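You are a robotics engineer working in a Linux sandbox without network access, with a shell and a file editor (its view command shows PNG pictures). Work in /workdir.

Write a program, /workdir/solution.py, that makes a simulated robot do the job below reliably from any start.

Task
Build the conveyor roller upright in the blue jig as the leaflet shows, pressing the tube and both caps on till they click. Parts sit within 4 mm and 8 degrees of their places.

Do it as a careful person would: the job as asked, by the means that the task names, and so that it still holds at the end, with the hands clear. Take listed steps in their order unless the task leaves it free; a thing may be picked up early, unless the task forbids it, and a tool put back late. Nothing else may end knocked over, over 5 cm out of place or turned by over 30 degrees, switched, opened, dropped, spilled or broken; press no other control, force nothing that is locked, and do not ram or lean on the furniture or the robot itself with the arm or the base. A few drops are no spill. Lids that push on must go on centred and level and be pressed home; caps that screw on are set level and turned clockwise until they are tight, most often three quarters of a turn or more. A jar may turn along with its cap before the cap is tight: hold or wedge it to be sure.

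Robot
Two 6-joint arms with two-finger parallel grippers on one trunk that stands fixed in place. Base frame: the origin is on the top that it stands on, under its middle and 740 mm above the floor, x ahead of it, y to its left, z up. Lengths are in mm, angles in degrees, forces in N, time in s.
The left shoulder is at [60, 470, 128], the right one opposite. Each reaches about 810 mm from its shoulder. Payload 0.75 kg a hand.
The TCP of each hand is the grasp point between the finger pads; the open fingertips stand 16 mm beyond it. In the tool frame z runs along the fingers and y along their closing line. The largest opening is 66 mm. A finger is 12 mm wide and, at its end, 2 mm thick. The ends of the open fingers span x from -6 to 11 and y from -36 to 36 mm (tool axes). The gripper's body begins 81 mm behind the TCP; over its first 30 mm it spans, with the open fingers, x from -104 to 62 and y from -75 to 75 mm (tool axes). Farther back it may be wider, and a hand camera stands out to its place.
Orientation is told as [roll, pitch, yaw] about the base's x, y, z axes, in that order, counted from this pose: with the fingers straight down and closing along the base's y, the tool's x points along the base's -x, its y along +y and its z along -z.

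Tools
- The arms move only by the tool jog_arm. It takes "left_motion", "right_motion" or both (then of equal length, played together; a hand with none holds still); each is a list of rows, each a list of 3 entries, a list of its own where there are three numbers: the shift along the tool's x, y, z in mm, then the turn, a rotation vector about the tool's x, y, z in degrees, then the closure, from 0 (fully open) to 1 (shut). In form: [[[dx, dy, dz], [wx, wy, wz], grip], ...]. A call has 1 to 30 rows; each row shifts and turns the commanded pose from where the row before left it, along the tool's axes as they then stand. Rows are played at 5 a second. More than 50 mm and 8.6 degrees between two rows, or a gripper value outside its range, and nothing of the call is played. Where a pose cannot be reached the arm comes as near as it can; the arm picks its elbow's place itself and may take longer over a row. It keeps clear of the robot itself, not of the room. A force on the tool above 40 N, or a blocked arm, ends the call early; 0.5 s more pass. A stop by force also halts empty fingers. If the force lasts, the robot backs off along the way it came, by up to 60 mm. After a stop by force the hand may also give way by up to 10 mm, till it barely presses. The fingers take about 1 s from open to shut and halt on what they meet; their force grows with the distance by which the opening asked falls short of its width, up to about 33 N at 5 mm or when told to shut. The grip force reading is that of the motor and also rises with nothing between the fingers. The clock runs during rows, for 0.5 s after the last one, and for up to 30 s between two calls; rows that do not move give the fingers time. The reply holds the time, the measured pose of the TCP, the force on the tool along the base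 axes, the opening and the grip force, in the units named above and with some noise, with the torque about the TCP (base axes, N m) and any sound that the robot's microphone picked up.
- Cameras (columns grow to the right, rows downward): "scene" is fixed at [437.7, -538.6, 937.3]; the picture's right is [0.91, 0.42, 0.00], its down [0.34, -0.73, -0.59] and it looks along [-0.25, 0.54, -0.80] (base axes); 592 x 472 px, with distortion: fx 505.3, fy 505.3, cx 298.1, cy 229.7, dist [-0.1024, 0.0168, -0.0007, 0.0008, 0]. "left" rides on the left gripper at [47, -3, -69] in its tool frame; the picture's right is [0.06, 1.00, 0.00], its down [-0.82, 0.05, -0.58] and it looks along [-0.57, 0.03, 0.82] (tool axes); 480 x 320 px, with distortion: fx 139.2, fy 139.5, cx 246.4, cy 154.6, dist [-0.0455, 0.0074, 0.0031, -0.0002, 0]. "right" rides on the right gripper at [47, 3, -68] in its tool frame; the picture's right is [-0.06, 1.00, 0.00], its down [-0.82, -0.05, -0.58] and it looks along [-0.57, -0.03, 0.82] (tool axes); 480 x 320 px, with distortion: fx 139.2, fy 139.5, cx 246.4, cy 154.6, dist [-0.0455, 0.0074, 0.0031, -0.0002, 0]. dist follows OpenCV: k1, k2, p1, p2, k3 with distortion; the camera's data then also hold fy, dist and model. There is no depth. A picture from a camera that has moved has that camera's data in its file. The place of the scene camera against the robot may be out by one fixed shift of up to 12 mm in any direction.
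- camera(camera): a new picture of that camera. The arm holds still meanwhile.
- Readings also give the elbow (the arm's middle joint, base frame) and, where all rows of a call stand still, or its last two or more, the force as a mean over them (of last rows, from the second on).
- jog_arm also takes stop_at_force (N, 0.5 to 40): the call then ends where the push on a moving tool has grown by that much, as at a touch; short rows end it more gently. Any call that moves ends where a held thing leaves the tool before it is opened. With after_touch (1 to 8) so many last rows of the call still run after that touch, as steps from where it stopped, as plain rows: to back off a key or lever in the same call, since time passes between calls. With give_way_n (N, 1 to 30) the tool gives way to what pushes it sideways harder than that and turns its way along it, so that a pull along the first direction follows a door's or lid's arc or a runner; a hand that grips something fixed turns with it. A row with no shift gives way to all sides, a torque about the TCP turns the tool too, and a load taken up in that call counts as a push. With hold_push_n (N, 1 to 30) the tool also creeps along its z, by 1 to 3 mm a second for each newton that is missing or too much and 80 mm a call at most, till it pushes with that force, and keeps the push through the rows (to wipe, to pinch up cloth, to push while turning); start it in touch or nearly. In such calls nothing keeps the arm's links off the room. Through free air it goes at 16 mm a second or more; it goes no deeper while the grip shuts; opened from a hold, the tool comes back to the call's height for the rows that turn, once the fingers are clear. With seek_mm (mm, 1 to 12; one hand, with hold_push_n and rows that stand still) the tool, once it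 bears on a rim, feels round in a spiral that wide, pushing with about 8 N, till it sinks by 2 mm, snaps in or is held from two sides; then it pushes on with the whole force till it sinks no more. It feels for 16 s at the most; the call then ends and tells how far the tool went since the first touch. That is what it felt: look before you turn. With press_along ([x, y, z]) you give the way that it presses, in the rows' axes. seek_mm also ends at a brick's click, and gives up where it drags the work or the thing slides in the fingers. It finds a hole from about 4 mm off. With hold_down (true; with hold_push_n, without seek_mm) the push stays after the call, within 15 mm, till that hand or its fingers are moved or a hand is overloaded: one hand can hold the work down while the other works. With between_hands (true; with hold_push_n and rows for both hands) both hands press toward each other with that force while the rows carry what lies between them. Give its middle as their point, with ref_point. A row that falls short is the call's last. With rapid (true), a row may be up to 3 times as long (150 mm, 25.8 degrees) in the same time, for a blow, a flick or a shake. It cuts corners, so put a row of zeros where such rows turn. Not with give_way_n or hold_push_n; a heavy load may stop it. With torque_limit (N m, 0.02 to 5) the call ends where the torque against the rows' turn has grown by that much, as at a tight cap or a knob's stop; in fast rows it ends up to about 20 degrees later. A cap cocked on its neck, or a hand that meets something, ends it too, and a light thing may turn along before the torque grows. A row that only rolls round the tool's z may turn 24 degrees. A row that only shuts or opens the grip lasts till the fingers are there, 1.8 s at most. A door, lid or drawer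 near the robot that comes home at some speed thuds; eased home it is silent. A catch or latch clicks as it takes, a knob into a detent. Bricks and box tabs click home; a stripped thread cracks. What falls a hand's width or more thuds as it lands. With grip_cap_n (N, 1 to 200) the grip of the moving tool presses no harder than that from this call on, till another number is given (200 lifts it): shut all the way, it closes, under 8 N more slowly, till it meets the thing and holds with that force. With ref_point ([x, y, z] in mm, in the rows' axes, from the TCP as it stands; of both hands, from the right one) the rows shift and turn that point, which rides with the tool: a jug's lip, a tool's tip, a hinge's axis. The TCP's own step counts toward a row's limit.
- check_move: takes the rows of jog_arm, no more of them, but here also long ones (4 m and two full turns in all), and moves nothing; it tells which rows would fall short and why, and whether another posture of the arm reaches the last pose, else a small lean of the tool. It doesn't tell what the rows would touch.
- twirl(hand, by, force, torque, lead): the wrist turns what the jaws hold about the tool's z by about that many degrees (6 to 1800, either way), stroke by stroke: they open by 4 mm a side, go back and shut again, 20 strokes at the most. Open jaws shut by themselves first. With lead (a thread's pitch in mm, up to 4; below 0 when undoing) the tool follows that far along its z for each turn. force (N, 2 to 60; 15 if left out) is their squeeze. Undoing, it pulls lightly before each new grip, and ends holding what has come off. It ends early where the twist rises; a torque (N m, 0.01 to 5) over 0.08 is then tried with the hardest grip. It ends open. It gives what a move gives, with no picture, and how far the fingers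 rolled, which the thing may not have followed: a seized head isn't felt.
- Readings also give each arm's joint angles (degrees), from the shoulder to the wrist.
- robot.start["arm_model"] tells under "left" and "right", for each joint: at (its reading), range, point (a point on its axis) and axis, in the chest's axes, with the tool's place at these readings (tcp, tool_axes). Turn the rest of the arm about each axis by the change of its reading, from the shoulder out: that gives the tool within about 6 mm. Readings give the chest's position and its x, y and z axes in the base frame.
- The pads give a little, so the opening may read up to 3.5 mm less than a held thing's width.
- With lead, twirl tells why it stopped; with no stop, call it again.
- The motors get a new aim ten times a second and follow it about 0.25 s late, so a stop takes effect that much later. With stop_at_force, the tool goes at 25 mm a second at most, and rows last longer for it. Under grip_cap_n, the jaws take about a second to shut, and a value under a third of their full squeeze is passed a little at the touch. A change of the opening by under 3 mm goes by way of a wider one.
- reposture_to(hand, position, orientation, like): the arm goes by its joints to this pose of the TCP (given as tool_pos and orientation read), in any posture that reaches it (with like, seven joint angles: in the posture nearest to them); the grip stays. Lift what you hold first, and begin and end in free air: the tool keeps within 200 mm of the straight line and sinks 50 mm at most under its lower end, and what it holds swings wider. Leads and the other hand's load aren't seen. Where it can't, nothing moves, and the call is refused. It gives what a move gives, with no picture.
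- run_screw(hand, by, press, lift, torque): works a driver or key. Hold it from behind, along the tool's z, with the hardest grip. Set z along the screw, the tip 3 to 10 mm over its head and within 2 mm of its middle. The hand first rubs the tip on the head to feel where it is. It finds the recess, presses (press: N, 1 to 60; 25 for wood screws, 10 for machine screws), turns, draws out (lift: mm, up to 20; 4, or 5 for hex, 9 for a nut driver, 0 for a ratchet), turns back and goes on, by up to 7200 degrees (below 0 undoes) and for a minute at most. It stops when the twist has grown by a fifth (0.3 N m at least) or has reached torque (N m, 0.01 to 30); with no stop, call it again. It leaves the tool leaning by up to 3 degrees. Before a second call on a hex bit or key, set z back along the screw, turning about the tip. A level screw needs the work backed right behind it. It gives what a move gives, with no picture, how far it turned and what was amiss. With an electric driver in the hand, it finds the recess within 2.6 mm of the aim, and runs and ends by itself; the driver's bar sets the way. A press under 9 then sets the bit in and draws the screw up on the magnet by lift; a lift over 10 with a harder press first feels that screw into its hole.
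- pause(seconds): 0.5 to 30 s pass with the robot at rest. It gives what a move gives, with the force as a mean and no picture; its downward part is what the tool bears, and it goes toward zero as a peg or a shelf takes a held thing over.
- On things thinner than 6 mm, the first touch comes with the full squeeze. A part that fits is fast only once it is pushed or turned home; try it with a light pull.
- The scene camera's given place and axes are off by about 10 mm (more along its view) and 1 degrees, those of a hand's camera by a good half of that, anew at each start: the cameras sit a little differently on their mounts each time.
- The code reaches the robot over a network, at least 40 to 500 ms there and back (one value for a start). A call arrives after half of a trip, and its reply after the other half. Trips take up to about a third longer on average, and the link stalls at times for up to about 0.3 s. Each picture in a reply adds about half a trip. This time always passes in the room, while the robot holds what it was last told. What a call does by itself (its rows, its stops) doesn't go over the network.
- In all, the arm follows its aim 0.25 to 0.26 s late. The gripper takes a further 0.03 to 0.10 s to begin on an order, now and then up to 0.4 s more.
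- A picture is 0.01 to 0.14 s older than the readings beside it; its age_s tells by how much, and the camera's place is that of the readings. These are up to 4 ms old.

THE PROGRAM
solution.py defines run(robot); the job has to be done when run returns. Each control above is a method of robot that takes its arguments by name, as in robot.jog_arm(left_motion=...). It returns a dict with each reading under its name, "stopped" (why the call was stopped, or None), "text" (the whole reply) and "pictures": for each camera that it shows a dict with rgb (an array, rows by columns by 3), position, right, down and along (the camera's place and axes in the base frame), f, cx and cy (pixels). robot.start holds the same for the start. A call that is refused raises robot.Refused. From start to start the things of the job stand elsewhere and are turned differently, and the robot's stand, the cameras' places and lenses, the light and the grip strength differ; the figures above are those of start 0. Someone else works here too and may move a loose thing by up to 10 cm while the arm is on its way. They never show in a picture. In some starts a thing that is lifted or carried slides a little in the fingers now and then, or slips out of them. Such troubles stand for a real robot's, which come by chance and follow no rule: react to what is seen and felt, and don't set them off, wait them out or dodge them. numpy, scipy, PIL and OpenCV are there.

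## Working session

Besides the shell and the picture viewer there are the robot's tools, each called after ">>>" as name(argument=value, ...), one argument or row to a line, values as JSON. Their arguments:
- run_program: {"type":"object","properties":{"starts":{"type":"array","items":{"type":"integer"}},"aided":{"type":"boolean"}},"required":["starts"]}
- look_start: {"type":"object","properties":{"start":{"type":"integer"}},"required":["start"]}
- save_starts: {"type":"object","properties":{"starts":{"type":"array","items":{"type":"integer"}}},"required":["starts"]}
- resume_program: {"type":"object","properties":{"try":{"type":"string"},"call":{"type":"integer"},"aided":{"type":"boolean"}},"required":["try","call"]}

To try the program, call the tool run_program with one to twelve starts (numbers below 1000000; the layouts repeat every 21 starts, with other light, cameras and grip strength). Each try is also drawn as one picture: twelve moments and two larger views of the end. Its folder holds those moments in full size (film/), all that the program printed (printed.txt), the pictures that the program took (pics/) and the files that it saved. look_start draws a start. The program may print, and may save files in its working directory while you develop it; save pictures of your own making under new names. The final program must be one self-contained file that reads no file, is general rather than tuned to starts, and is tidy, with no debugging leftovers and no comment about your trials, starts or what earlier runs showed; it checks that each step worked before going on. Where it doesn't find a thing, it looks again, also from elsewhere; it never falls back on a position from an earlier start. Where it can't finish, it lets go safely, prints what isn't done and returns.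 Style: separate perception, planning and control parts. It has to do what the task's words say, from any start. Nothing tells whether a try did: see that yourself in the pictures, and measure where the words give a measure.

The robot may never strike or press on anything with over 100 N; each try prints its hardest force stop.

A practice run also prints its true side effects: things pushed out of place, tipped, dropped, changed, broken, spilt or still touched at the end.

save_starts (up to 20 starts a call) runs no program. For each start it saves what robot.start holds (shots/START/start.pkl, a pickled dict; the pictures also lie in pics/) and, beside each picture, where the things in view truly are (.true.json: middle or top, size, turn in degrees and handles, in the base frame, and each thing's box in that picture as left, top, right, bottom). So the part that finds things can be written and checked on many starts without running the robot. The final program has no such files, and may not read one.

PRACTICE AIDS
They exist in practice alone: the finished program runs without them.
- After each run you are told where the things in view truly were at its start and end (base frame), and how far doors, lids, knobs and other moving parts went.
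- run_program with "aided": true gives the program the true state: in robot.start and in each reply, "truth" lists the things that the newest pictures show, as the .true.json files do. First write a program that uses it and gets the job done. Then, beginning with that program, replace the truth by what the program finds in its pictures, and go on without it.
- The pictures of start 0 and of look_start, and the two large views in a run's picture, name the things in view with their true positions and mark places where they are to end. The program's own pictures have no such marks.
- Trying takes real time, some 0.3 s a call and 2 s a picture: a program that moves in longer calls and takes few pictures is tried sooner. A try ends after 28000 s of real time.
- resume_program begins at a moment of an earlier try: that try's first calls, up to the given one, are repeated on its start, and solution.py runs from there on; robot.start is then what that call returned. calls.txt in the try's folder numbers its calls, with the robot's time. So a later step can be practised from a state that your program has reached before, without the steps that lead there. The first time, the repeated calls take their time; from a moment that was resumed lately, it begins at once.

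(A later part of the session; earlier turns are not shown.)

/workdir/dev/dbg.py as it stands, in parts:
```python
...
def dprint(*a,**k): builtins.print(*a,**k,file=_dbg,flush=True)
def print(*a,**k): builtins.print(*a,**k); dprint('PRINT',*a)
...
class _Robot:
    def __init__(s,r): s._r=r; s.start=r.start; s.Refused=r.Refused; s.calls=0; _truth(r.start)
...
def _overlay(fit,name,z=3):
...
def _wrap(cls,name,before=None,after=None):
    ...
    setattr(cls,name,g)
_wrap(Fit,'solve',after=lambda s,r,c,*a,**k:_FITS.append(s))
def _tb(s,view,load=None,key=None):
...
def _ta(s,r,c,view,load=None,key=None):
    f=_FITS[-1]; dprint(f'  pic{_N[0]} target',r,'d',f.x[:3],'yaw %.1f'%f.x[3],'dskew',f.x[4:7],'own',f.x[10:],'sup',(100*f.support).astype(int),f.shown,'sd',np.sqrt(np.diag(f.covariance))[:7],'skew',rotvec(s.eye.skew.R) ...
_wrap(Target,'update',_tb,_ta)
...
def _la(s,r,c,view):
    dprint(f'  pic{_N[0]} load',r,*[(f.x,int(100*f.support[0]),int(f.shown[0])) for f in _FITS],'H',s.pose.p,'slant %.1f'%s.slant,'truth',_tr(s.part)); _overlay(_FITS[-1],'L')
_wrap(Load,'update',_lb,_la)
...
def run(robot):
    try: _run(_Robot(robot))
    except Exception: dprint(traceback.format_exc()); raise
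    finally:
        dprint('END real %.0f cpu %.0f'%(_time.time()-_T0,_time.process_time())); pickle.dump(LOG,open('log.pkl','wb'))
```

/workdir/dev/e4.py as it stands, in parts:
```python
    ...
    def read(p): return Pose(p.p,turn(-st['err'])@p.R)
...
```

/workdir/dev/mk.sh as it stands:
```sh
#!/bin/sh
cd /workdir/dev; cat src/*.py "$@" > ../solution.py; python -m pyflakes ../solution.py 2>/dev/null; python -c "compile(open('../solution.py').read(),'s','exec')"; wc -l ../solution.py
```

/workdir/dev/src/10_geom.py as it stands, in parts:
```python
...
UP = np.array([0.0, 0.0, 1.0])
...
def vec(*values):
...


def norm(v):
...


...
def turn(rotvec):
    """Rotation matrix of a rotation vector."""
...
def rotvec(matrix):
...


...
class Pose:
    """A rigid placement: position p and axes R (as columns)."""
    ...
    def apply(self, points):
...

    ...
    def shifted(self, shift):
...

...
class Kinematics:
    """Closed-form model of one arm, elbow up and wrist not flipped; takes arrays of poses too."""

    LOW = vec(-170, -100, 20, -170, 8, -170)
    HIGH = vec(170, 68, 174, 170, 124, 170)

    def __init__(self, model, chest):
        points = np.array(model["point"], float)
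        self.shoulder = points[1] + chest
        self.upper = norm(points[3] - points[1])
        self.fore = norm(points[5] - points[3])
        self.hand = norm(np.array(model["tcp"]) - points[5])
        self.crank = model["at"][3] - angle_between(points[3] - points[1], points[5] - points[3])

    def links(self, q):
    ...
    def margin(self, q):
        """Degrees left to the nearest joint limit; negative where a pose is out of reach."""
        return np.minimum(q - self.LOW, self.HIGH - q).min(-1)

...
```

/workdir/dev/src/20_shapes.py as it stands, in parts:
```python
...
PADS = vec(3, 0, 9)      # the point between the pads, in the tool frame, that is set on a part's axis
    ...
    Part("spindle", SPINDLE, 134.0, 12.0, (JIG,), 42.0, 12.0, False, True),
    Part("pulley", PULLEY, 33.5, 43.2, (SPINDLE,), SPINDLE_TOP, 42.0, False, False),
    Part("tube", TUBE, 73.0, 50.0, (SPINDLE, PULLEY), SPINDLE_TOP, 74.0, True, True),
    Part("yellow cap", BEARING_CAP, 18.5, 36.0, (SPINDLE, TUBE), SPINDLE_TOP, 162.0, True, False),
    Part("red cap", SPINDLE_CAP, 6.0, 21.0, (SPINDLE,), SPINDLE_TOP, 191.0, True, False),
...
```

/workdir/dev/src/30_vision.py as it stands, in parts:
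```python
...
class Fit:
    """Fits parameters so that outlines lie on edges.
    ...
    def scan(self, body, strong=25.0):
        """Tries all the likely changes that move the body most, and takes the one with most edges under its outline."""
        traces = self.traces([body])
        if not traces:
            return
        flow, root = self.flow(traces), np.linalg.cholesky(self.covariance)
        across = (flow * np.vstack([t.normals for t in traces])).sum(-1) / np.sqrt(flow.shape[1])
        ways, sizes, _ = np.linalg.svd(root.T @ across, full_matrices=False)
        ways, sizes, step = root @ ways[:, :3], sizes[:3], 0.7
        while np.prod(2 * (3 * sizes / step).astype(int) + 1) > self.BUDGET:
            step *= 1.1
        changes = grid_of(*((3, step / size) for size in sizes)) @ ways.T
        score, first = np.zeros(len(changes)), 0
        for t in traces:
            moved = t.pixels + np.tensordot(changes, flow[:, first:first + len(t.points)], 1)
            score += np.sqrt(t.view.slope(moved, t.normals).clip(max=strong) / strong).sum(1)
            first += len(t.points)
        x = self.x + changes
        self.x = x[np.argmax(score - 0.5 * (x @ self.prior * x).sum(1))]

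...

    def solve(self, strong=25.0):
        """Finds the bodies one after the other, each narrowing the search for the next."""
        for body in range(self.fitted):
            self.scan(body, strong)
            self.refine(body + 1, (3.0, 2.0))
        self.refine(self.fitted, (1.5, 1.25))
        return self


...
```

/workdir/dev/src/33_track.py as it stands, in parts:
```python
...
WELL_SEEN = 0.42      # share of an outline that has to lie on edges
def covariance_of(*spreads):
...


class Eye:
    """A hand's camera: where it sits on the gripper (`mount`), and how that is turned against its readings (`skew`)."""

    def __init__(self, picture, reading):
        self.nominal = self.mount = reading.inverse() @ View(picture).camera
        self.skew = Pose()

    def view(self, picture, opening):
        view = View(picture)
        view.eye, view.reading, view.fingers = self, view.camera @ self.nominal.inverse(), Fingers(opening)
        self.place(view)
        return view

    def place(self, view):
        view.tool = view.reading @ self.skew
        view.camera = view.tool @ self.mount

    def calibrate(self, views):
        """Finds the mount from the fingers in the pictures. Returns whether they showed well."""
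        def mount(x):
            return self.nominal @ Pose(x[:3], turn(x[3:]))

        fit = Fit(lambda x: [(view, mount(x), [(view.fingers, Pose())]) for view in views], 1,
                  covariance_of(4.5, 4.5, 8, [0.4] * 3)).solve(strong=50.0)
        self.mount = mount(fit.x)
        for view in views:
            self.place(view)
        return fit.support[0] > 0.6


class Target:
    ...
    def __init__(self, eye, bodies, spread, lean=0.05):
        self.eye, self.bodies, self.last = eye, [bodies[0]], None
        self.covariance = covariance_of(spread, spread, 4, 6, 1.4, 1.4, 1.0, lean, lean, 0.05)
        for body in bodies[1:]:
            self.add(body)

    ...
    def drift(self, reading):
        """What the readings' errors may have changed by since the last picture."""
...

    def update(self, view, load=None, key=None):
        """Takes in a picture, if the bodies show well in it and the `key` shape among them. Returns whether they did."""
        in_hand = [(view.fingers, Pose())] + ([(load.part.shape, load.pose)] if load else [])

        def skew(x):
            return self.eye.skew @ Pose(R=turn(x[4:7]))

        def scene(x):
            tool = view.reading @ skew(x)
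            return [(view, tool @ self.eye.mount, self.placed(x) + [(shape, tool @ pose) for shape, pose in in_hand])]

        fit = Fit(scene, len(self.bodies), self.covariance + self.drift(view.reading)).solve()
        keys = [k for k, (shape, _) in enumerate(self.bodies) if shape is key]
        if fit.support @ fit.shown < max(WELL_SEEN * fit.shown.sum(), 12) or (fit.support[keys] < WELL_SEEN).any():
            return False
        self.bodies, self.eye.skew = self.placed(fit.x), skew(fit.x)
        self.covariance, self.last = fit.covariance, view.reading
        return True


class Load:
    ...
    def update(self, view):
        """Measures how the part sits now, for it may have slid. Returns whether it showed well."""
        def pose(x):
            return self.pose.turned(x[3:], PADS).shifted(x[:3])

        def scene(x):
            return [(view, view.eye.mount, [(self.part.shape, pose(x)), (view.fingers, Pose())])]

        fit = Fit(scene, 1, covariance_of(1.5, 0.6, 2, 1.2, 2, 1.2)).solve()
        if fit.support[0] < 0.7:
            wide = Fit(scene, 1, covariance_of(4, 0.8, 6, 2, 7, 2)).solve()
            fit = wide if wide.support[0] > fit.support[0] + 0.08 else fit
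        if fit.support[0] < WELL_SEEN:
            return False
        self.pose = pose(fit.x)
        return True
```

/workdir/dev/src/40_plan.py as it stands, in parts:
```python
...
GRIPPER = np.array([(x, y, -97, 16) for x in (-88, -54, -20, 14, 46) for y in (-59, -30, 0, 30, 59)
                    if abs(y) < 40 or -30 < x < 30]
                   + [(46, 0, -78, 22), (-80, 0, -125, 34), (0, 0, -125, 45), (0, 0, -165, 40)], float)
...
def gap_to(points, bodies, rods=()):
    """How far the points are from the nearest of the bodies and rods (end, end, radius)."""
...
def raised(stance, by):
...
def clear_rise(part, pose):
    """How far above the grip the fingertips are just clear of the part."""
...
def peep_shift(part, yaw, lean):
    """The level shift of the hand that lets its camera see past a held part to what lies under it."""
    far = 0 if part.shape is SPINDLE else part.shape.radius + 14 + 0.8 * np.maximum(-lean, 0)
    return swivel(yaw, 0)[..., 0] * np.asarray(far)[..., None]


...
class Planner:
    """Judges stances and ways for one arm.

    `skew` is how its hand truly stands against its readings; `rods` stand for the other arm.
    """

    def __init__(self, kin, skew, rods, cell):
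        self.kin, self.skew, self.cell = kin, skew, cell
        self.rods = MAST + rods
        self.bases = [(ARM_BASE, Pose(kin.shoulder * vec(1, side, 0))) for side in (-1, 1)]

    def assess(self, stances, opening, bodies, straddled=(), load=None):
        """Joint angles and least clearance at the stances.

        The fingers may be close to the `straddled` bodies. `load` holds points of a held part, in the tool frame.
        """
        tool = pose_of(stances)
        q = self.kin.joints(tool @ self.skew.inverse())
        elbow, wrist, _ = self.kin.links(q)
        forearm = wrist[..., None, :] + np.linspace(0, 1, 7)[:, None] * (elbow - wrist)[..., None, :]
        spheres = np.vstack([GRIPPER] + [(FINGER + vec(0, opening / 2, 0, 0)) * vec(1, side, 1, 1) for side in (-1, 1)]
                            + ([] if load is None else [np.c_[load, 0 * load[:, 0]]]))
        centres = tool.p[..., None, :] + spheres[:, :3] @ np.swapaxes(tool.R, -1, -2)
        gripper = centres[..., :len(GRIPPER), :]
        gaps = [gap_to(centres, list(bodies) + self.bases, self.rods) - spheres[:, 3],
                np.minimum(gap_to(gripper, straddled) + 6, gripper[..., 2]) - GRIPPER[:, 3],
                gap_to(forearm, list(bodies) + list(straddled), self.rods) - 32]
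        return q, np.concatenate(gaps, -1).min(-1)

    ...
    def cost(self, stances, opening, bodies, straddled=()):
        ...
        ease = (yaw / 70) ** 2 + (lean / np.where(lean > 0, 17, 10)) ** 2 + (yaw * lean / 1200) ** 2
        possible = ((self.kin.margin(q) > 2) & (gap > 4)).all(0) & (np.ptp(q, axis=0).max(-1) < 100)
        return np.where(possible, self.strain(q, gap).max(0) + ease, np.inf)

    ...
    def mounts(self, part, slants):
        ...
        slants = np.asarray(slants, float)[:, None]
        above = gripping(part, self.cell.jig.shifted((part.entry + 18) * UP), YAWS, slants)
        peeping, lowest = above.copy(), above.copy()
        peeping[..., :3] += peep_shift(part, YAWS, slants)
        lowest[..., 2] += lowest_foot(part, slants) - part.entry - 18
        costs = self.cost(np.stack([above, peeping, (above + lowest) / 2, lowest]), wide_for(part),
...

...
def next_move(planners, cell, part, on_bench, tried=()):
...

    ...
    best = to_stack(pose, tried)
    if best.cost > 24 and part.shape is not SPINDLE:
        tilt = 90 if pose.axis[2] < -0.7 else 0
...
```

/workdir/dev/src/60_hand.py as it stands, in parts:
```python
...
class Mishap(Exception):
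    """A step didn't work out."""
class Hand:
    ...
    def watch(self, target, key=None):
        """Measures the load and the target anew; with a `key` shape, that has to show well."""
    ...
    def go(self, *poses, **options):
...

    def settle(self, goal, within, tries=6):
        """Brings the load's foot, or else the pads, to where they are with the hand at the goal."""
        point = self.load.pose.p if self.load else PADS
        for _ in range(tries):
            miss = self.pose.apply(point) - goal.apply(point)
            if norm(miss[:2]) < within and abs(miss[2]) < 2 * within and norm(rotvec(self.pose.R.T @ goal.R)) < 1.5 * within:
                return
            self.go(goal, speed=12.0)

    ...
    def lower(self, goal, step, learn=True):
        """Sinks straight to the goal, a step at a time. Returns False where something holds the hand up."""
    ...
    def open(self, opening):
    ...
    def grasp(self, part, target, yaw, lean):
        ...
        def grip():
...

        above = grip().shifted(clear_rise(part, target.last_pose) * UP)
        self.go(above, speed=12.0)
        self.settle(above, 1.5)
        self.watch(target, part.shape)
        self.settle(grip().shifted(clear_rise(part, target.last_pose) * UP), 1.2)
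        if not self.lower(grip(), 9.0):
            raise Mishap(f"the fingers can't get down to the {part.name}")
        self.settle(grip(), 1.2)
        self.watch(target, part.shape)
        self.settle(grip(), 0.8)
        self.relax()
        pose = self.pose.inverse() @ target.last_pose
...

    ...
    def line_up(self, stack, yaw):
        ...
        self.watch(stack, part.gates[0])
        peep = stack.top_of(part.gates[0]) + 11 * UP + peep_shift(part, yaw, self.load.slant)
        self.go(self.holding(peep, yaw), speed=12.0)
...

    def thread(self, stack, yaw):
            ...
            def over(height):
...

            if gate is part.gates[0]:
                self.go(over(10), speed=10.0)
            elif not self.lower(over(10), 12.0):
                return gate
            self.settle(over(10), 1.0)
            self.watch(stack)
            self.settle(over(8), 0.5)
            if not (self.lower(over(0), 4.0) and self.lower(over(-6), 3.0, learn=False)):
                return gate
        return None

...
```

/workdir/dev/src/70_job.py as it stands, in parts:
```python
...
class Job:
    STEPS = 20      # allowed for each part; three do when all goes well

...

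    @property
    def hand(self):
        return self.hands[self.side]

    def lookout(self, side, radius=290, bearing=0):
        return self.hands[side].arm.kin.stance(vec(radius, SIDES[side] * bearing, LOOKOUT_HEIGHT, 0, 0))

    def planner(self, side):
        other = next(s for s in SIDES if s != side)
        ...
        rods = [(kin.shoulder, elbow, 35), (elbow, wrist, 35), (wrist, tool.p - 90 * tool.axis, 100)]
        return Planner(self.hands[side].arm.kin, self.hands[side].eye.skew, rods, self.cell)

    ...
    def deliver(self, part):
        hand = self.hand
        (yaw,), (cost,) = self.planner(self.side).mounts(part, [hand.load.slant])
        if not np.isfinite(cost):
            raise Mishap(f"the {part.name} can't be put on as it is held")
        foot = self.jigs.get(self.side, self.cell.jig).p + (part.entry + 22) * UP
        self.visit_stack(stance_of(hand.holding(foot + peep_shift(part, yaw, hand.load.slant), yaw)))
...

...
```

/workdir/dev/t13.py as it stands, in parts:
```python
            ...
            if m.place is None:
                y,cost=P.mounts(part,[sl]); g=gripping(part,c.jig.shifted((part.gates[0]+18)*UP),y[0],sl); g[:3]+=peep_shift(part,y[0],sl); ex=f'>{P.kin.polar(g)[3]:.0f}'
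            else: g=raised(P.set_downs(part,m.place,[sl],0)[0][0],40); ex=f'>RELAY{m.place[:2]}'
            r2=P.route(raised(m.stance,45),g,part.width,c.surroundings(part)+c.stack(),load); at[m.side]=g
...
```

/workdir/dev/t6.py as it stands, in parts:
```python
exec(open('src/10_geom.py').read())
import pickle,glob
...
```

View /tmp/m.png

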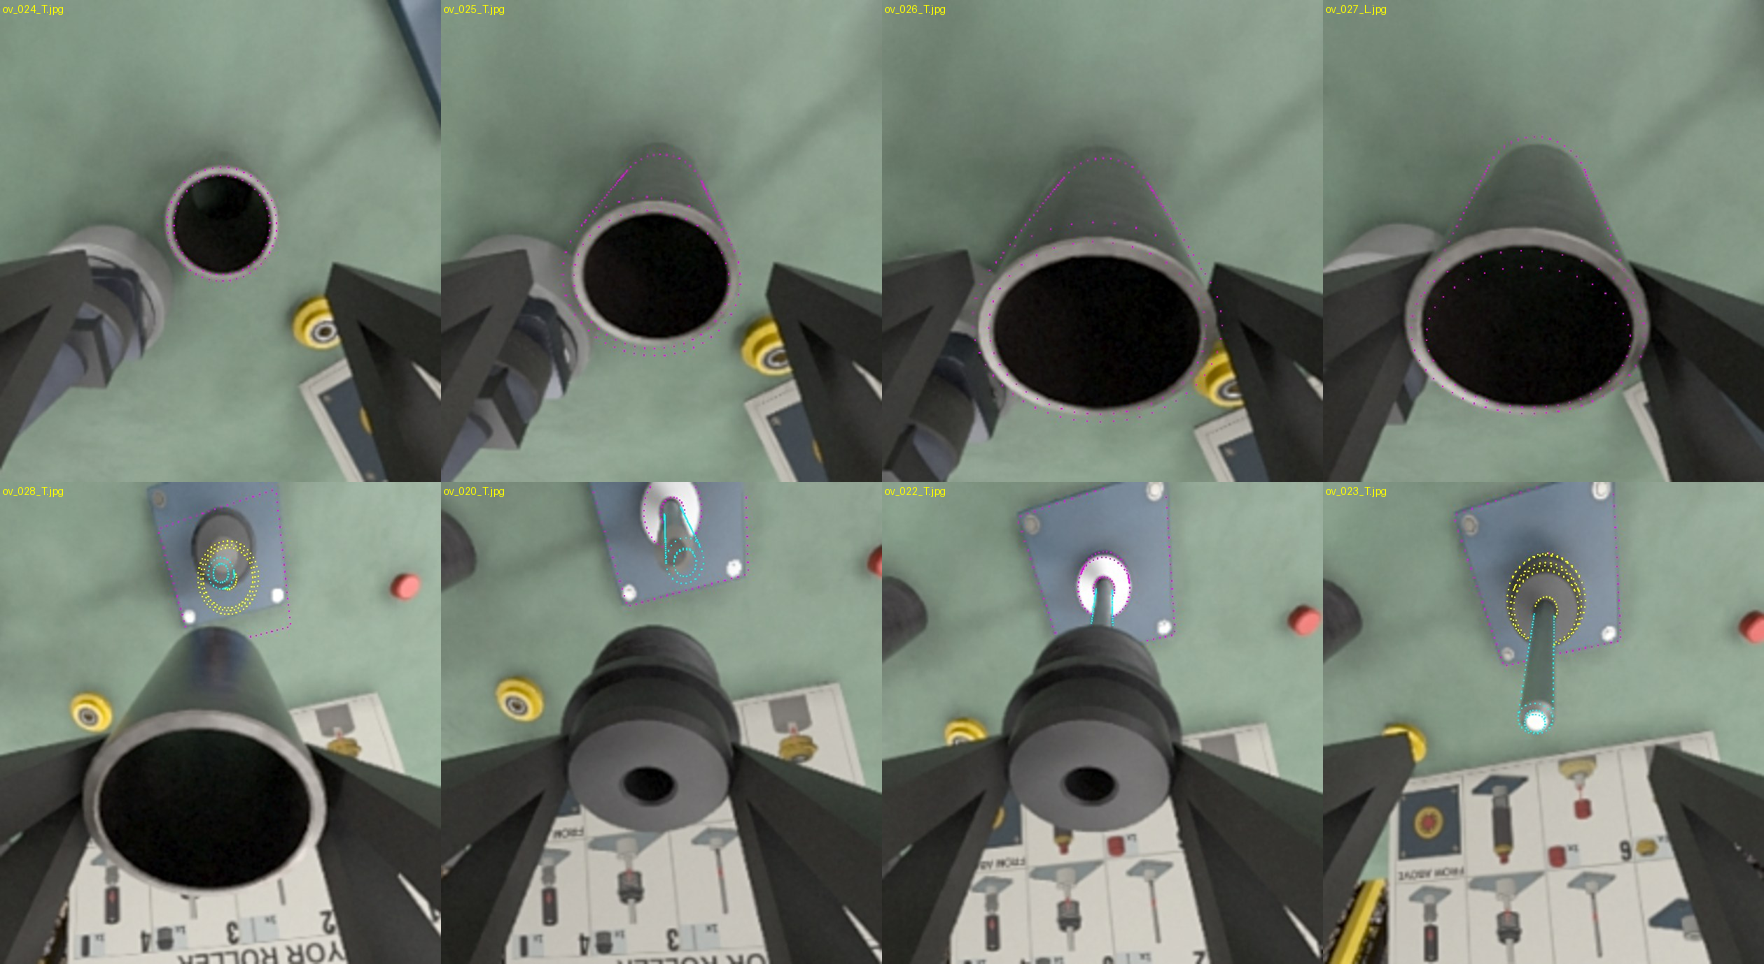

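```bash
cd /workdir/dev && python - <<'EOF'
def sub(p,a,b,n=1):
    s=open(p).read(); assert a in s,(p,a); open(p,'w').write(s.replace(a,b))
sub('src/30_vision.py',"np.argmax(score - 0.5 * (x @ self.prior * x).sum(1))","np.argmax(score - 2 * (x @ self.prior * x).sum(1))")
sub('src/30_vision.py','''    def solve(self''','''    @property
    def share(self):
        return self.support @ self.shown / max(self.shown.sum(), 12)

    def solve(self''')
sub('src/10_geom.py','''        return np.minimum(q - self.LOW, self.HIGH - q).min(-1)''','''        return np.minimum((q - self.LOW) * self.WORTH, self.HIGH - q).min(-1)''')
sub('src/10_geom.py','''    HIGH = vec(170, 68, 174, 170, 124, 170)
''','''    HIGH = vec(170, 68, 174, 170, 124, 170)
    WORTH = vec(1, 1, 0.4, 1, 1, 1)      # the last degrees of a straightening elbow give little reach
''')
sub('src/40_plan.py',"np.minimum(gap_to(gripper, straddled) + 6, gripper[..., 2]) - GRIPPER[:, 3],","3 * (gap_to(gripper, straddled) - GRIPPER[:, 3]) + 4, gripper[..., 2] - GRIPPER[:, 3],")
sub('src/40_plan.py','''    def __init__(self, kin, skew, rods, cell):
        self.kin, self.skew, self.cell = kin, skew, cell
''','''    def __init__(self, kin, skew, rods, cell, slack=1.0):
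        self.kin, self.skew, self.cell, self.slack = kin, skew, cell, slack
''')
sub('src/40_plan.py','''`rods` stand for the other arm.
''','''`rods` stand for the other arm;
    `slack` scales what is kept in reserve from the joints' limits and from things.
''')
sub('src/40_plan.py',"((self.kin.margin(q) > 2) & (gap > 4)).all(0)","((self.kin.margin(q) > 4 * self.slack) & (gap > 6 * self.slack)).all(0)")
sub('src/40_plan.py',"part.shape.radius + 14 + 0.8 * np.maximum(-lean, 0)","(part.shape.radius + np.interp(lean, (-50, 0, 15, 30), (54, 14, 14, -10)))")
sub('src/40_plan.py',"if best.cost > 24 and","if best.cost > 10 and")
sub('src/70_job.py',"def planner(self, side):","def planner(self, side, slack=1.0):")
sub('src/70_job.py',"rods, self.cell)","rods, self.cell, slack)")
sub('src/70_job.py',"self.planner(self.side).mounts","self.planner(self.side, slack=0).mounts")

sub('src/33_track.py','''        self.skew = Pose()

''','''        self.skew = Pose()
        self.skews = []              # as measured in other postures

    def forget_posture(self):
        """Goes back to the skew that is usual for this hand."""
        self.skews.append(rotvec(self.skew.R))
        self.skew = Pose(R=turn(np.median(self.skews, 0)))

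''')
sub('src/33_track.py','''        self.eye, self.bodies, self.last = eye, [bodies[0]], None
''','''        eye.forget_posture()
        self.eye, self.bodies, self.last = eye, [bodies[0]], None
''')
sub('src/33_track.py','''        fit = Fit(scene, len(self.bodies), self.covariance + self.drift(view.reading)).solve()
        keys = [k for k, (shape, _) in enumerate(self.bodies) if shape is key]
        if fit.support @ fit.shown < max(WELL_SEEN * fit.shown.sum(), 12) or (fit.support[keys] < WELL_SEEN).any():
            return False
''','''        covariance = self.covariance + self.drift(view.reading)
        doubt = covariance_of(5, 5, 4, 5, 2, 2, 0, [0] * 3 * len(self.bodies))
        fit = best_fit(scene, len(self.bodies), covariance, covariance + doubt)
        keys = [k for k, (shape, _) in enumerate(self.bodies) if shape is key]
        if fit.share < WELL_SEEN or (fit.support[keys] < WELL_SEEN).any():
            return False
''')
sub('src/33_track.py','''        fit = Fit(scene, 1, covariance_of(1.5, 0.6, 2, 1.2, 2, 1.2)).solve()
        if fit.support[0] < 0.7:
            wide = Fit(scene, 1, covariance_of(4, 0.8, 6, 2, 7, 2)).solve()
            fit = wide if wide.support[0] > fit.support[0] + 0.08 else fit
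        if fit.support[0] < WELL_SEEN:
''','''        fit = best_fit(scene, 1, covariance_of(1.5, 0.6, 2, 1.2, 2, 1.2), covariance_of(5, 0.8, 7, 2, 8, 2))
        if fit.share < WELL_SEEN:
''')
sub('src/33_track.py','''class Eye:''','''def best_fit(scene, fitted, usual, wide):
    """The fit within the usual covariance, unless that is poor and one within the wide one is clearly better."""
    fit = Fit(scene, fitted, usual).solve()
    if fit.share > 0.65:
        return fit
    other = Fit(scene, fitted, wide).solve()
    return other if other.share > fit.share + 0.1 else fit


class Eye:''')

sub('src/60_hand.py','''    def settle(self, goal, within, tries=6):
        """Brings the load's foot, or else the pads, to where they are with the hand at the goal."""
        point = self.load.pose.p if self.load else PADS
        for _ in range(tries):
            miss = self.pose.apply(point) - goal.apply(point)
            if norm(miss[:2]) < within and abs(miss[2]) < 2 * within and norm(rotvec(self.pose.R.T @ goal.R)) < 1.5 * within:
''','''    def settle(self, goal, aside, upward=4.0):
        """Brings the load's foot, or else the pads, that near to where they are with the hand at the goal."""
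        point = self.load.pose.p if self.load else PADS
        for _ in range(5):
            miss = self.pose.apply(point) - goal.apply(point)
            if norm(miss[:2]) < aside and abs(miss[2]) < upward and norm(rotvec(self.pose.R.T @ goal.R)) < 1.5:
''')
sub('src/60_hand.py','''        above = grip().shifted(clear_rise(part, target.last_pose) * UP)
        self.go(above, speed=12.0)
        self.settle(above, 1.5)
        self.watch(target, part.shape)
        self.settle(grip().shifted(clear_rise(part, target.last_pose) * UP), 1.2)
        if not self.lower(grip(), 9.0):
            raise Mishap(f"the fingers can't get down to the {part.name}")
        self.settle(grip(), 1.2)
        self.watch(target, part.shape)
        self.settle(grip(), 0.8)
''','''        clear = clear_rise(part, target.last_pose) * UP
        self.go(grip().shifted(clear), speed=12.0)
        self.watch(target, part.shape)
        self.settle(grip().shifted(clear), 2.5)
        if not self.lower(grip(), 10.0):
            raise Mishap(f"the fingers can't get down to the {part.name}")
        self.watch(target, part.shape)
        self.settle(grip(), 1.2, 1.2)
''')
sub('src/60_hand.py',"+ 11 * UP + peep_shift","+ 14 * UP + peep_shift")
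sub('src/60_hand.py','''                self.go(over(10), speed=10.0)
            elif not self.lower(over(10), 12.0):
                return gate
            self.settle(over(10), 1.0)
            self.watch(stack)
            self.settle(over(8), 0.5)
            if not (self.lower(over(0), 4.0) and self.lower(over(-6), 3.0, learn=False)):
                return gate
''','''                self.go(over(14), speed=10.0)
            elif not self.lower(over(12), 12.0):
                return gate
            self.watch(stack)
            if not self.lower(over(5), 4.5):
                return gate
            self.settle(over(4), 1.1)
            if not self.lower(over(-6), 3.5, learn=False):
                return gate
''')
sub('src/20_shapes.py','PULLEY, 33.5,','PULLEY, 34.0,'); sub('src/20_shapes.py','BEARING_CAP, 18.5,','BEARING_CAP, 19.0,')
sub('src/70_job.py',"(part.entry + 22) * UP","(part.entry + 26) * UP"); sub('src/40_plan.py',"part.entry + 18","part.entry + 22"); sub('src/40_plan.py',"part.entry - 18","part.entry - 22")
sub('src/70_job.py',"    STEPS = 20 ","    STEPS = 8 ")

sub('dbg.py',"_wrap(Fit,'solve',after=lambda s,r,c,*a,**k:_FITS.append(s))","def _fa(s,r,c,*a,**k):\n    _FITS.append(s); who=[_sys._getframe(i).f_locals.get('self') for i in (2,3)]; _overlay(s,''.join(type(w).__name__[0] for w in who if w)+str(len(_FITS)))\n_wrap(Fit,'solve',after=_fa)")
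sub('dbg.py',"""    f=_FITS[-1]; dprint(f'  pic{_N[0]} target',r,""","""    for f in _FITS: dprint(f'  pic{_N[0]} target',r,""")
sub('dbg.py',"; _overlay(f,'T')",""); sub('dbg.py',"; _overlay(_FITS[-1],'L')","")
sub('dbg.py',"'sd',np.sqrt(np.diag(f.covariance))[:7],","")
sub('t13.py',"raised(P.set_downs","raised(P.set_downs"); sub('t13.py',"part.gates[0]+18","part.entry+26")
EOF
cat > data.py <<'EOF'
from off import *
def survey(s):
    f=glob.glob(f'/workdir/runs/00[89]_start{s}/log.pkl')[0]; L=pickle.load(open(f,'rb')); T={}
    for tag,cam,r,rep in L:
        for t in r['truth']: T[t['name'].split()[0]]=t
    return None,T
EOF
python t13.py
```

```text
 0 | r 4/5>2 c0 g62,19 | r 3/20>30 c6 g23,26 | r 6/25>16 c6 g44,26 | l -43/30>-2 c8 g60,26 | r -66/15>2 c4 g65,26 5s
 1 | l -2/0>-2 c0 g65,19 | l -8/0>-2 c0 g23,30 | l -4/0>-2 c0 g54,32 | l -14/5>-2 c0 g68,32 | l -1/0>-2 c0 g37,27 5s
 2 | l -2/0>-3 c0 g65,19 | l -32/0>-3 c1 g23,30 | l 20/5>-3 c0 g41,27 | l -2/0>-3 c0 g36,33 | l -74/-10>-3 c6 g28,28 4s
 3 | r 6/0>-6 c0 g64,19 | r 32/10>-5 c1 g23,29 | r -4/20>-5 c3 g53,29 | r 2/10>-5 c1 g39,29 | r 2/5>-5 c0 g43,28 4s
 4 | l -2/0>-3 c0 g65,19 | l 3/0>-3 c0 g23,29 | l 21/0>-3 c0 g30,29 | l 6/10>-3 c1 g68,30 | l -46/-5>-3 c1 g30,30 3s
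 5 | l -2/0>-5 c0 g65,19 | l 5/5>-4 c1 g23,30 | l 4/0>-4 c0 g59,29 | l 2/20>-4 c4 g45,29 | l 28/5>-4 c0 g36,26 4s
 6 | l -2/0>-3 c0 g65,19 | l -6/0>-3 c1 g23,30 | l 7/0>-3 c0 g40,29 | l -14/5>-3 c6 g32,30 | l 10/0>-3 c0 g33,29 3s
 7 | l 3/0>3 c0 g65,19 | l 3/0>3 c0 g23,28 | l 16/0>3 c0 g52,29 | l 14/-10>3 c7 g24,29 | l 55/0>3 c1 g37,28 4s
 8 | r 4/0>-7 c0 g64,19 | r 3/15>-6 c2 g23,30 | l 3/25>7 c4 g60,26 | l 3/15>6 c2 g50,32 | r 0/10>-6 c1 g34,26 4s
 9 | l -2/0>-3 c0 g65,19 | l 4/0>-2 c0 g23,29 | l 0/0>-2 c0 g53,29 | l 36/0>-2 c0 g54,28 | l 94/-5>-3 c6 g28,27 4s
10 | r 4/5>2 c1 g62,19 | r -6/20>30 c6 g23,26 | l 3/15>-2 c2 g60,28 | l 5/5>-2 c0 g60,30 | r 7/15>2 c3 g34,26 4s
11 | r 4/0>-7 c0 g64,19 | r 4/15>-7 c2 g23,30 | l -1/25>-7 c4 g60,26 | l 5/0>-92 c4 g46,31 | l 51/10>-7 c2 g36,26 4s
12 | l 3/0>2 c0 g65,19 | l 16/0>2 c0 g23,29 | l 3/10>2 c1 g59,29 | l 5/0>2 c0 g35,28 | l 7/0>2 c0 g36,28 4s
13 | r 3/10>-7 c1 g63,19 | r -3/25>-7 c4 g23,26 | l 7/15>5 c2 g60,29 | l -3/5>5 c0 g41,30 | r -2/20>-7 c3 g47,26 4s
14 | r 4/5>3 c0 g62,19 | l 3/25>-17 c5 g36,26 | l -1/15>-3 c2 g33,29 | l 7/5>-3 c0 g47,33 | r 1/25>3 c9 g18,23 5s
15 | l -2/0>-3 c0 g65,19 | l -0/0>-2 c0 g23,32 | l 5/0>-2 c0 g59,29 | l 7/0>-2 c0 g46,30 | l 5/0>-2 c0 g38,28 4s
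16 | l -2/0>-3 c0 g65,19 | l -2/0>-3 c0 g23,30 | l -7/0>-3 c0 g50,32 | l -1/25>-3 c5 g68,27 | l 37/0>-3 c1 g30,28 5s
17 | r 3/5>-7 c1 g63,19 | r 0/25>-7 c4 g23,26 | l -11/15>6 c2 g60,31 | l -1/5>6 c0 g62,29 | r 1/15>-7 c3 g34,28 5s
18 | l -2/0>-3 c0 g65,19 | l -1/0>-3 c0 g23,29 | l 5/10>-3 c1 g59,29 | l 11/0>-3 c0 g45,30 | l 4/0>-3 c0 g38,28 5s
19 | l -2/0>-4 c0 g65,19 | l -0/0>-3 c0 g23,30 | l 1/0>-3 c0 g59,29 | l 2/20>-3 c5 g57,27 | l 66/-5>-3 c3 g27,27 4s
20 | l -2/0>-3 c0 g65,19 | l -48/5>-3 c1 g23,29 | l -4/0>-3 c0 g57,32 | l -25/0>-3 c0 g67,32 | l 7/0>-3 c0 g58,28 5s
```

```bash
cd /workdir/dev && python - <<'EOF'
s=open('dbg.py').read()
s=s.replace("    except Exception: dprint(traceback.format_exc()); raise","    except Exception as e: dprint(traceback.format_exc()); builtins.print('CRASH',repr(e))")
open('dbg.py','w').write(s)
EOF
./mk.sh dbg.py
```

```text
1780 ../solution.py
```

>>> run_program(
  starts=[1,0,13,2],
  aided=true,
)

```text
start 1: the program ran to its end; ended at 418 s after 286 calls; force stops 0; side effects: none; picture: runs/012_start1/film.png
truly, at the start (base frame, mm): steel spindle middle [488.0, 375.0, 104.0], turned -135.0 degrees; black drive pulley middle [244.0, 333.0, 23.0], turned -147.0 degrees; roller tube middle [89.0, 80.0, 50.0], turned -128.0 degrees; yellow bearing cap middle [182.0, -23.0, 14.0], turned 94.0 degrees; red spindle cap middle [404.0, 279.0, 10.0], turned -70.0 degrees
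truly, at the end (base frame, mm): black drive pulley middle [237.0, 201.0, 65.0], turned -121.0 degrees; roller tube middle [237.0, 201.0, 124.0], turned -98.0 degrees; yellow bearing cap middle [237.0, 201.0, 174.0], turned 125.0 degrees; red spindle cap middle [237.0, 201.0, 201.0], turned -102.0 degrees
Trying again: the camera doesn't show what was expected.
Trying again: the camera doesn't show what was expected.

start 0: the program ran to its end; ended at 392 s after 297 calls; force stops 0; side effects: none; picture: runs/012_start0/film.png
truly, at the start (base frame, mm): steel spindle middle [20.0, -260.0, 104.0], turned 90.0 degrees; black drive pulley middle [198.0, -257.0, 23.0], turned 83.0 degrees; roller tube middle [184.0, -149.0, 50.0], turned 144.0 degrees; yellow bearing cap middle [143.0, 116.0, 14.0], turned 69.0 degrees; red spindle cap middle [94.0, -254.0, 10.0], turned 130.0 degrees
truly, at the end (base frame, mm): steel spindle middle [75.0, 40.0, 110.0], turned 60.0 degrees; black drive pulley middle [75.0, 40.0, 65.0], turned 110.0 degrees; roller tube middle [75.0, 40.0, 125.0], turned 124.0 degrees; yellow bearing cap middle [75.0, 39.0, 176.0], turned -45.0 degrees; red spindle cap middle [75.0, 40.0, 201.0], turned -140.0 degrees
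Trying again: the arm stopped: stopped in row 3 (left hand): it sank and bears again, or is held from two sides; the commanded pose is now the measured one.
Trying again: the camera doesn't show what was expected.

start 13: the program ran to its end; ended at 336 s after 276 calls; force stops 0; side effects: none; picture: runs/012_start13/film.png
truly, at the start (base frame, mm): steel spindle middle [70.0, -260.0, 104.0], turned 90.0 degrees; black drive pulley middle [119.0, -182.0, 23.0], turned -21.0 degrees; roller tube middle [325.0, 128.0, 50.0], turned -24.0 degrees; yellow bearing cap middle [231.0, 207.0, 14.0], turned -3.0 degrees; red spindle cap middle [221.0, -167.0, 10.0], turned -131.0 degrees
truly, at the end (base frame, mm): steel spindle middle [125.0, 40.0, 110.0], turned 90.0 degrees; black drive pulley middle [124.0, 40.0, 65.0], turned 5.0 degrees; roller tube middle [124.0, 40.0, 124.0], turned -53.0 degrees; yellow bearing cap middle [124.0, 40.0, 174.0], turned -16.0 degrees; red spindle cap middle [125.0, 40.0, 201.0], turned -111.0 degrees

start 2: the program ran to its end; ended at 242 s after 131 calls; force stops 0; side effects: none; picture: runs/012_start2/film.png
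truly, at the start (base frame, mm): steel spindle middle [488.0, 375.0, 104.0], turned -135.0 degrees; black drive pulley middle [185.0, 75.0, 23.0], turned -127.0 degrees; roller tube middle [150.0, -49.0, 50.0], turned 97.0 degrees; yellow bearing cap middle [69.0, 237.0, 14.0], turned -40.0 degrees; red spindle cap middle [137.0, 185.0, 10.0], turned 6.0 degrees; leaflet middle [441.0, 64.0, 133.0], turned -148.0 degrees
truly, at the end (base frame, mm): steel spindle middle [237.0, 202.0, 110.0], turned -176.0 degrees; black drive pulley middle [237.0, 201.0, 65.0], turned -88.0 degrees; roller tube middle [150.0, -48.0, 50.0], turned 96.0 degrees; yellow bearing cap middle [69.0, 237.0, 14.0], turned -40.0 degrees; red spindle cap middle [137.0, 185.0, 10.0], turned 6.0 degrees; leaflet middle [441.0, 64.0, 133.0], turned -148.0 degrees
Trying again: the tube left the fingers.
CRASH AttributeError("'NoneType' object has no attribute 'add'")
```

```bash
cd /workdir/runs; tail -qn1 012_*/debug.txt
```

```text
END real 544 cpu 24
END real 543 cpu 26
END real 468 cpu 22
END real 327 cpu 15
```

```bash
cd /workdir/runs; f() { grep -v "^      " $1/debug.txt | grep -v " load True\|grip \|plan (" | cut -c1-260; }; echo S1; f 012_start1 | sed -n '/fetch tube/,$p'; echo S2; sed -n '/fetch tube/,$p' 012_start2/debug.txt | cut -c1-250 | tail -32
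```

```text
S1
== fetch tube left real 296 truth ([89.0, 80.0, 50.0], 0)
  pic28 target True d [-1.5  6.2 -0.1] yaw -0.0 dskew [-0.   3.4 -0. ] own [] sup [89] [141] skew [ 0.8  5.2 -0.9] base [82.3 79.9 -0.1]
 - grasp None
  pic29 target True d [-0.  -3.9  1.4] yaw 0.0 dskew [ 0.8 -1.  -0.2] own [] sup [71] [146] skew [ 1.5  4.3 -1.2] base [82.2 76.1  1.3]
  pic30 target True d [ 0.4 -1.   1. ] yaw -0.0 dskew [-1.2 -1.6  0.1] own [] sup [79] [145] skew [ 0.3  2.7 -1. ] base [82.6 75.   2.3]
== deliver tube left real 321 truth ([88.0, 79.0, 97.0], 0)
 - line_up ([255.0, 165.0, 282.0], 1)
  pic32 target True d [ 1.  -2.1 -4.2] yaw -0.1 dskew [-0.1 -1.   0. ] own [-0.5  0.2  0.   0.7  0.  -0. ] sup [86 95 67] [ 60  43 126] skew [ 0.6  0.8 -1. ] base [233.6 195.4  -3.4]
  pic33 target True d [ 0.1  0.4 -0.1] yaw 0.0 dskew [-0. -0. -0.] own [-0.  -0.   0.   0.1  0.  -0. ] sup [80 91 67] [ 57  46 117] skew [ 0.5  0.8 -1. ] base [233.7 195.7  -3.5]
 - thread ([257.0, 167.0, 266.0], 1)
  pic34 target True d [ 0.2 -0.3  0.3] yaw 0.0 dskew [-0. -0. -0.] own [ 0.   0.  -0.   0.1  0.   0. ] sup [83  0 68] [48  0 82] skew [ 0.5  0.8 -1. ] base [233.9 195.4  -3.2]
  pic35 target True d [-0.6  2.3  5.9] yaw 0.0 dskew [-0.1  0.6  0. ] own [ 0.2  0.   0.1  0.1  0.1 -0. ] sup [ 85  82 100] [48 56 26] skew [ 0.4  1.4 -1. ] base [233.2 197.7   2.7]
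 - push_home ([236.0, 201.0, 134.0], 0)
   !! jog_arm call 186 t 277.9 stopped None heard snap
 - let_go ([237.0, 199.0, 124.0], 1)
== inspect tube left real 385 truth ([237.0, 201.0, 124.0], 0)
  pic36 target True d [-0.4 -0.4 -0.1] yaw 0.1 dskew [ 0.1  0.3 -0.2] own [ 0.1 -0.1  0.   0.1 -0.1 -0.  -0.1  0.2 -4.9] sup [62 77  0 90] [ 51  66   0 142] skew [ 0.5  1.7 -1.2] base [232.9 197.3   2.6]
== fetch yellow cap left real 386 truth ([182.0, -23.0, 14.0], 0)
  pic37 target True d [-0.9  0.9  3.7] yaw -0.0 dskew [-0.  -0.1  0. ] own [] sup [85] [228] skew [ 0.6  1.8 -1. ] base [176.6 -26.6   3.7]
 - grasp None
  pic38 target True d [ 0.4 -0.4 -0.1] yaw 0.0 dskew [-0.2 -0.   0. ] own [] sup [85] [222] skew [ 0.4  1.7 -1. ] base [176.9 -27.    3.6]
  pic39 target True d [-0.3  0.1 -0.3] yaw 0.0 dskew [-0.   0.1  0. ] own [] sup [81] [215] skew [ 0.4  1.8 -1. ] base [176.6 -26.9   3.2]
== deliver yellow cap left real 410 truth ([181.0, -22.0, 60.0], 0)
 - line_up ([255.0, 166.0, 246.0], 1)
  pic41 target True d [0.1 0.9 2.8] yaw 1.0 dskew [-0.1 -1.   0. ] own [-0.   0.   0.   0.   0.   0.   0.   0.1  0. ] sup [77 61  0 96] [54 49  0 88] skew [ 0.5  0.8 -1. ] base [233.8 196.7  -0.6]
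  pic42 target True d [-0.   0.1 -0. ] yaw -0.0 dskew [-0.   0.1 -0. ] own [ 0. -0.  0.  0.  0.  0.  0.  0.  0.] sup [91 55  0 98] [47 43  0 85] skew [ 0.5  0.9 -1. ] base [233.8 196.8  -0.6]
 - thread ([256.0, 166.0, 232.0], 1)
  pic43 target True d [ 0.3 -0.6 -0.3] yaw -0.1 dskew [-0.2 -0.  -0.1] own [-0. -0.  0.  0.  0.  0. -0.  0.  0.] sup [78  0  0 89] [52  0  0 78] skew [ 0.3  0.8 -1.1] base [234.  196.2  -0.9]
  pic44 target True d [-0.4  0.7 -0.2] yaw -0.1 dskew [ 0.1  0.1 -0.2] own [0. 0. 0. 0. 0. 0. 0. 0. 0.] sup [86  0  0 87] [50  0  0 66] skew [ 0.4  0.9 -1.3] base [233.6 196.9  -1.1]
 - push_home ([237.0, 200.0, 181.0], 1)
   !! jog_arm call 233 t 341.1 stopped None heard snap
 - let_go ([238.0, 199.0, 174.0], 1)
== inspect yellow cap left real 466 truth ([237.0, 201.0, 174.0], 0)
  pic45 target True d [-0.   0.3  0.1] yaw -0.1 dskew [-0.2  0.6  0.1] own [ 0.1  0.2  0.  -0.1 -0.1 -0.   0.1  0.2 -0.  -0.2 -0.  -0.8] sup [ 74  68 100  77  84] [ 50  58  23  36 201] skew [ 0.2  1.5 -1.2] base [233.6 197.3  -1. ]
== fetch red cap left real 468 truth ([404.0, 279.0, 10.0], 0)
  pic46 target True d [-2.   1.  -1.5] yaw 0.0 dskew [-0.3  1.3 -0. ] own [] sup [96] [52] skew [ 0.4  3.1 -1. ] base [400.4 276.6  -1.5]
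 - grasp None
  pic47 target True d [ 1.8 -0.8 -1. ] yaw -0.0 dskew [-0.1 -0.2 -0. ] own [] sup [94] [52] skew [ 0.2  2.9 -1. ] base [402.2 275.8  -2.6]
  pic48 target True d [ 0.6 -0.3  0.4] yaw 0.0 dskew [ 0.2 -0.   0. ] own [] sup [94] [51] skew [ 0.4  2.9 -0.9] base [402.7 275.5  -2.2]
== deliver red cap left real 495 truth ([402.0, 278.0, 56.0], 0)
 - line_up ([245.0, 179.0, 247.0], 0)
  pic50 target True d [0.2 0.6 0.4] yaw -0.8 dskew [-0.2 -0.7 -0. ] own [-0.   0.1 -0.   0.   0.   0.   0.   0.   0.   0.1 -0.   0. ] sup [66 77  0  0 91] [ 56  57   0   0 172] skew [ 0.4  1.1 -1. ] base [233.9 197.4  -0.3]
  pic51 target True d [-0.  -0.2 -0.3] yaw -0.1 dskew [0.  0.  0.1] own [-0. -0. -0.  0.  0.  0.  0.  0.  0. -0.  0.  0.] sup [72 73  0  0 91] [ 48  56   0   0 170] skew [ 0.5  1.1 -1. ] base [233.9 197.2  -0.5]
 - thread ([248.0, 179.0, 231.0], 2)
  pic52 target True d [-0.2 -1.8  0.1] yaw 0.0 dskew [ 0.2 -0.4 -0.1] own [-0.5 -0.  -0.   0.7  0.1  0.   0.5  0.1  0.  -0.5 -0.  -0. ] sup [ 83   0 100  62  92] [ 49   0  26  16 132] skew [ 0.6  0.7 -1.1] base [233.7 195.5  -0.4]
 - push_home ([236.0, 201.0, 212.0], 3)
   !! jog_arm call 278 t 403.2 stopped None heard snap
 - let_go ([237.0, 200.0, 201.0], 2)
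== inspect red cap left real 536 truth ([237.0, 201.0, 201.0], 0)
  pic53 target True d [-0.1  0.5  0.2] yaw 0.0 dskew [-0.   0.1 -0.1] own [ 0.2  0.   0.   0.2  0.1  0.   0.2  0.1  0.   0.2  0.  -0.  -0.9 -0.2  0.7] sup [76  0  0  0 88 66] [ 50   0   0   4 127  51] skew [ 0.6  0.8 -1.1] base [233.6 196.   -0.2]
END real 543 cpu 26
S2
  pic26 target True d [-0.3 -0.   0.8] yaw 0.0 dskew [ 0.1  0.1 -0. ] own [] sup [89] [149] skew [-0.3 -0.1  3.4] base [152. -47.   2.]
      relax t227.5 c123 p [151.4 -48.6  89.4] err [-0.3  0.3 -1.7] [0. 0. 0.] F [ 0.4 -4.1  0.9] w 66.0
   grip 0 -> 49.7 32.9
      fetch t230.6 c125 p [151.4 -48.1  94. ] err [ 0.1  0.5 -3.4] [ 0.4  0.1 -0. ] F [ 0.6  3.7 -7.6] w 49.7 foot [151.6 -46.    6.6]
   !! jog_arm call 126 t 233.3 stopped stopped in row 5 (left hand): the held thing left the tool; the commanded pose is now the measured one heard None
   !!extra jog_arm {'stopped in row 5 (left hand)': 'the held thing left the tool; the commanded pose is now the measured one'}
PRINT Trying again: the tube left the fingers.
      relax t237.9 c129 p [150.8 -49.6 135.4] err [ 0.1  0.  -0.1] [0. 0. 0.] F [-0.7  2.8 -2.6] w 0.0
   grip 66.0 -> 66.0 0.1
      rise t241.6 c131 p [151.4 -49.4 173.1] err [ 1.   0.5 -2.9] [-0.1 -0.1  0.3] F [-2.1  9.4 -4. ] w 66.0
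== inspect tube left real 327 truth ([150.0, -48.0, 50.0], 0)
Traceback (most recent call last):
  File "solution.py", line 1777, in run
    try: _run(_Robot(robot))
         ~~~~^^^^^^^^^^^^^^^
  File "solution.py", line 1704, in run
    Job(robot).build()
    ~~~~~~~~~~~~~~~~^^
  File "solution.py", line 1699, in build
    self.mount(part)
    ~~~~~~~~~~^^^^^^
  File "solution.py", line 1688, in mount
    self.inspect(part)
    ~~~~~~~~~~~~^^^^^^
  File "solution.py", line 1740, in g
    r=f(self,*a,**k)
  File "solution.py", line 1664, in inspect
    stack.add((part.shape, stack.base.shifted((part.seat + 2) * UP)), rise=5)
    ^^^^^^^^^
AttributeError: 'NoneType' object has no attribute 'add'

END real 327 cpu 15
```

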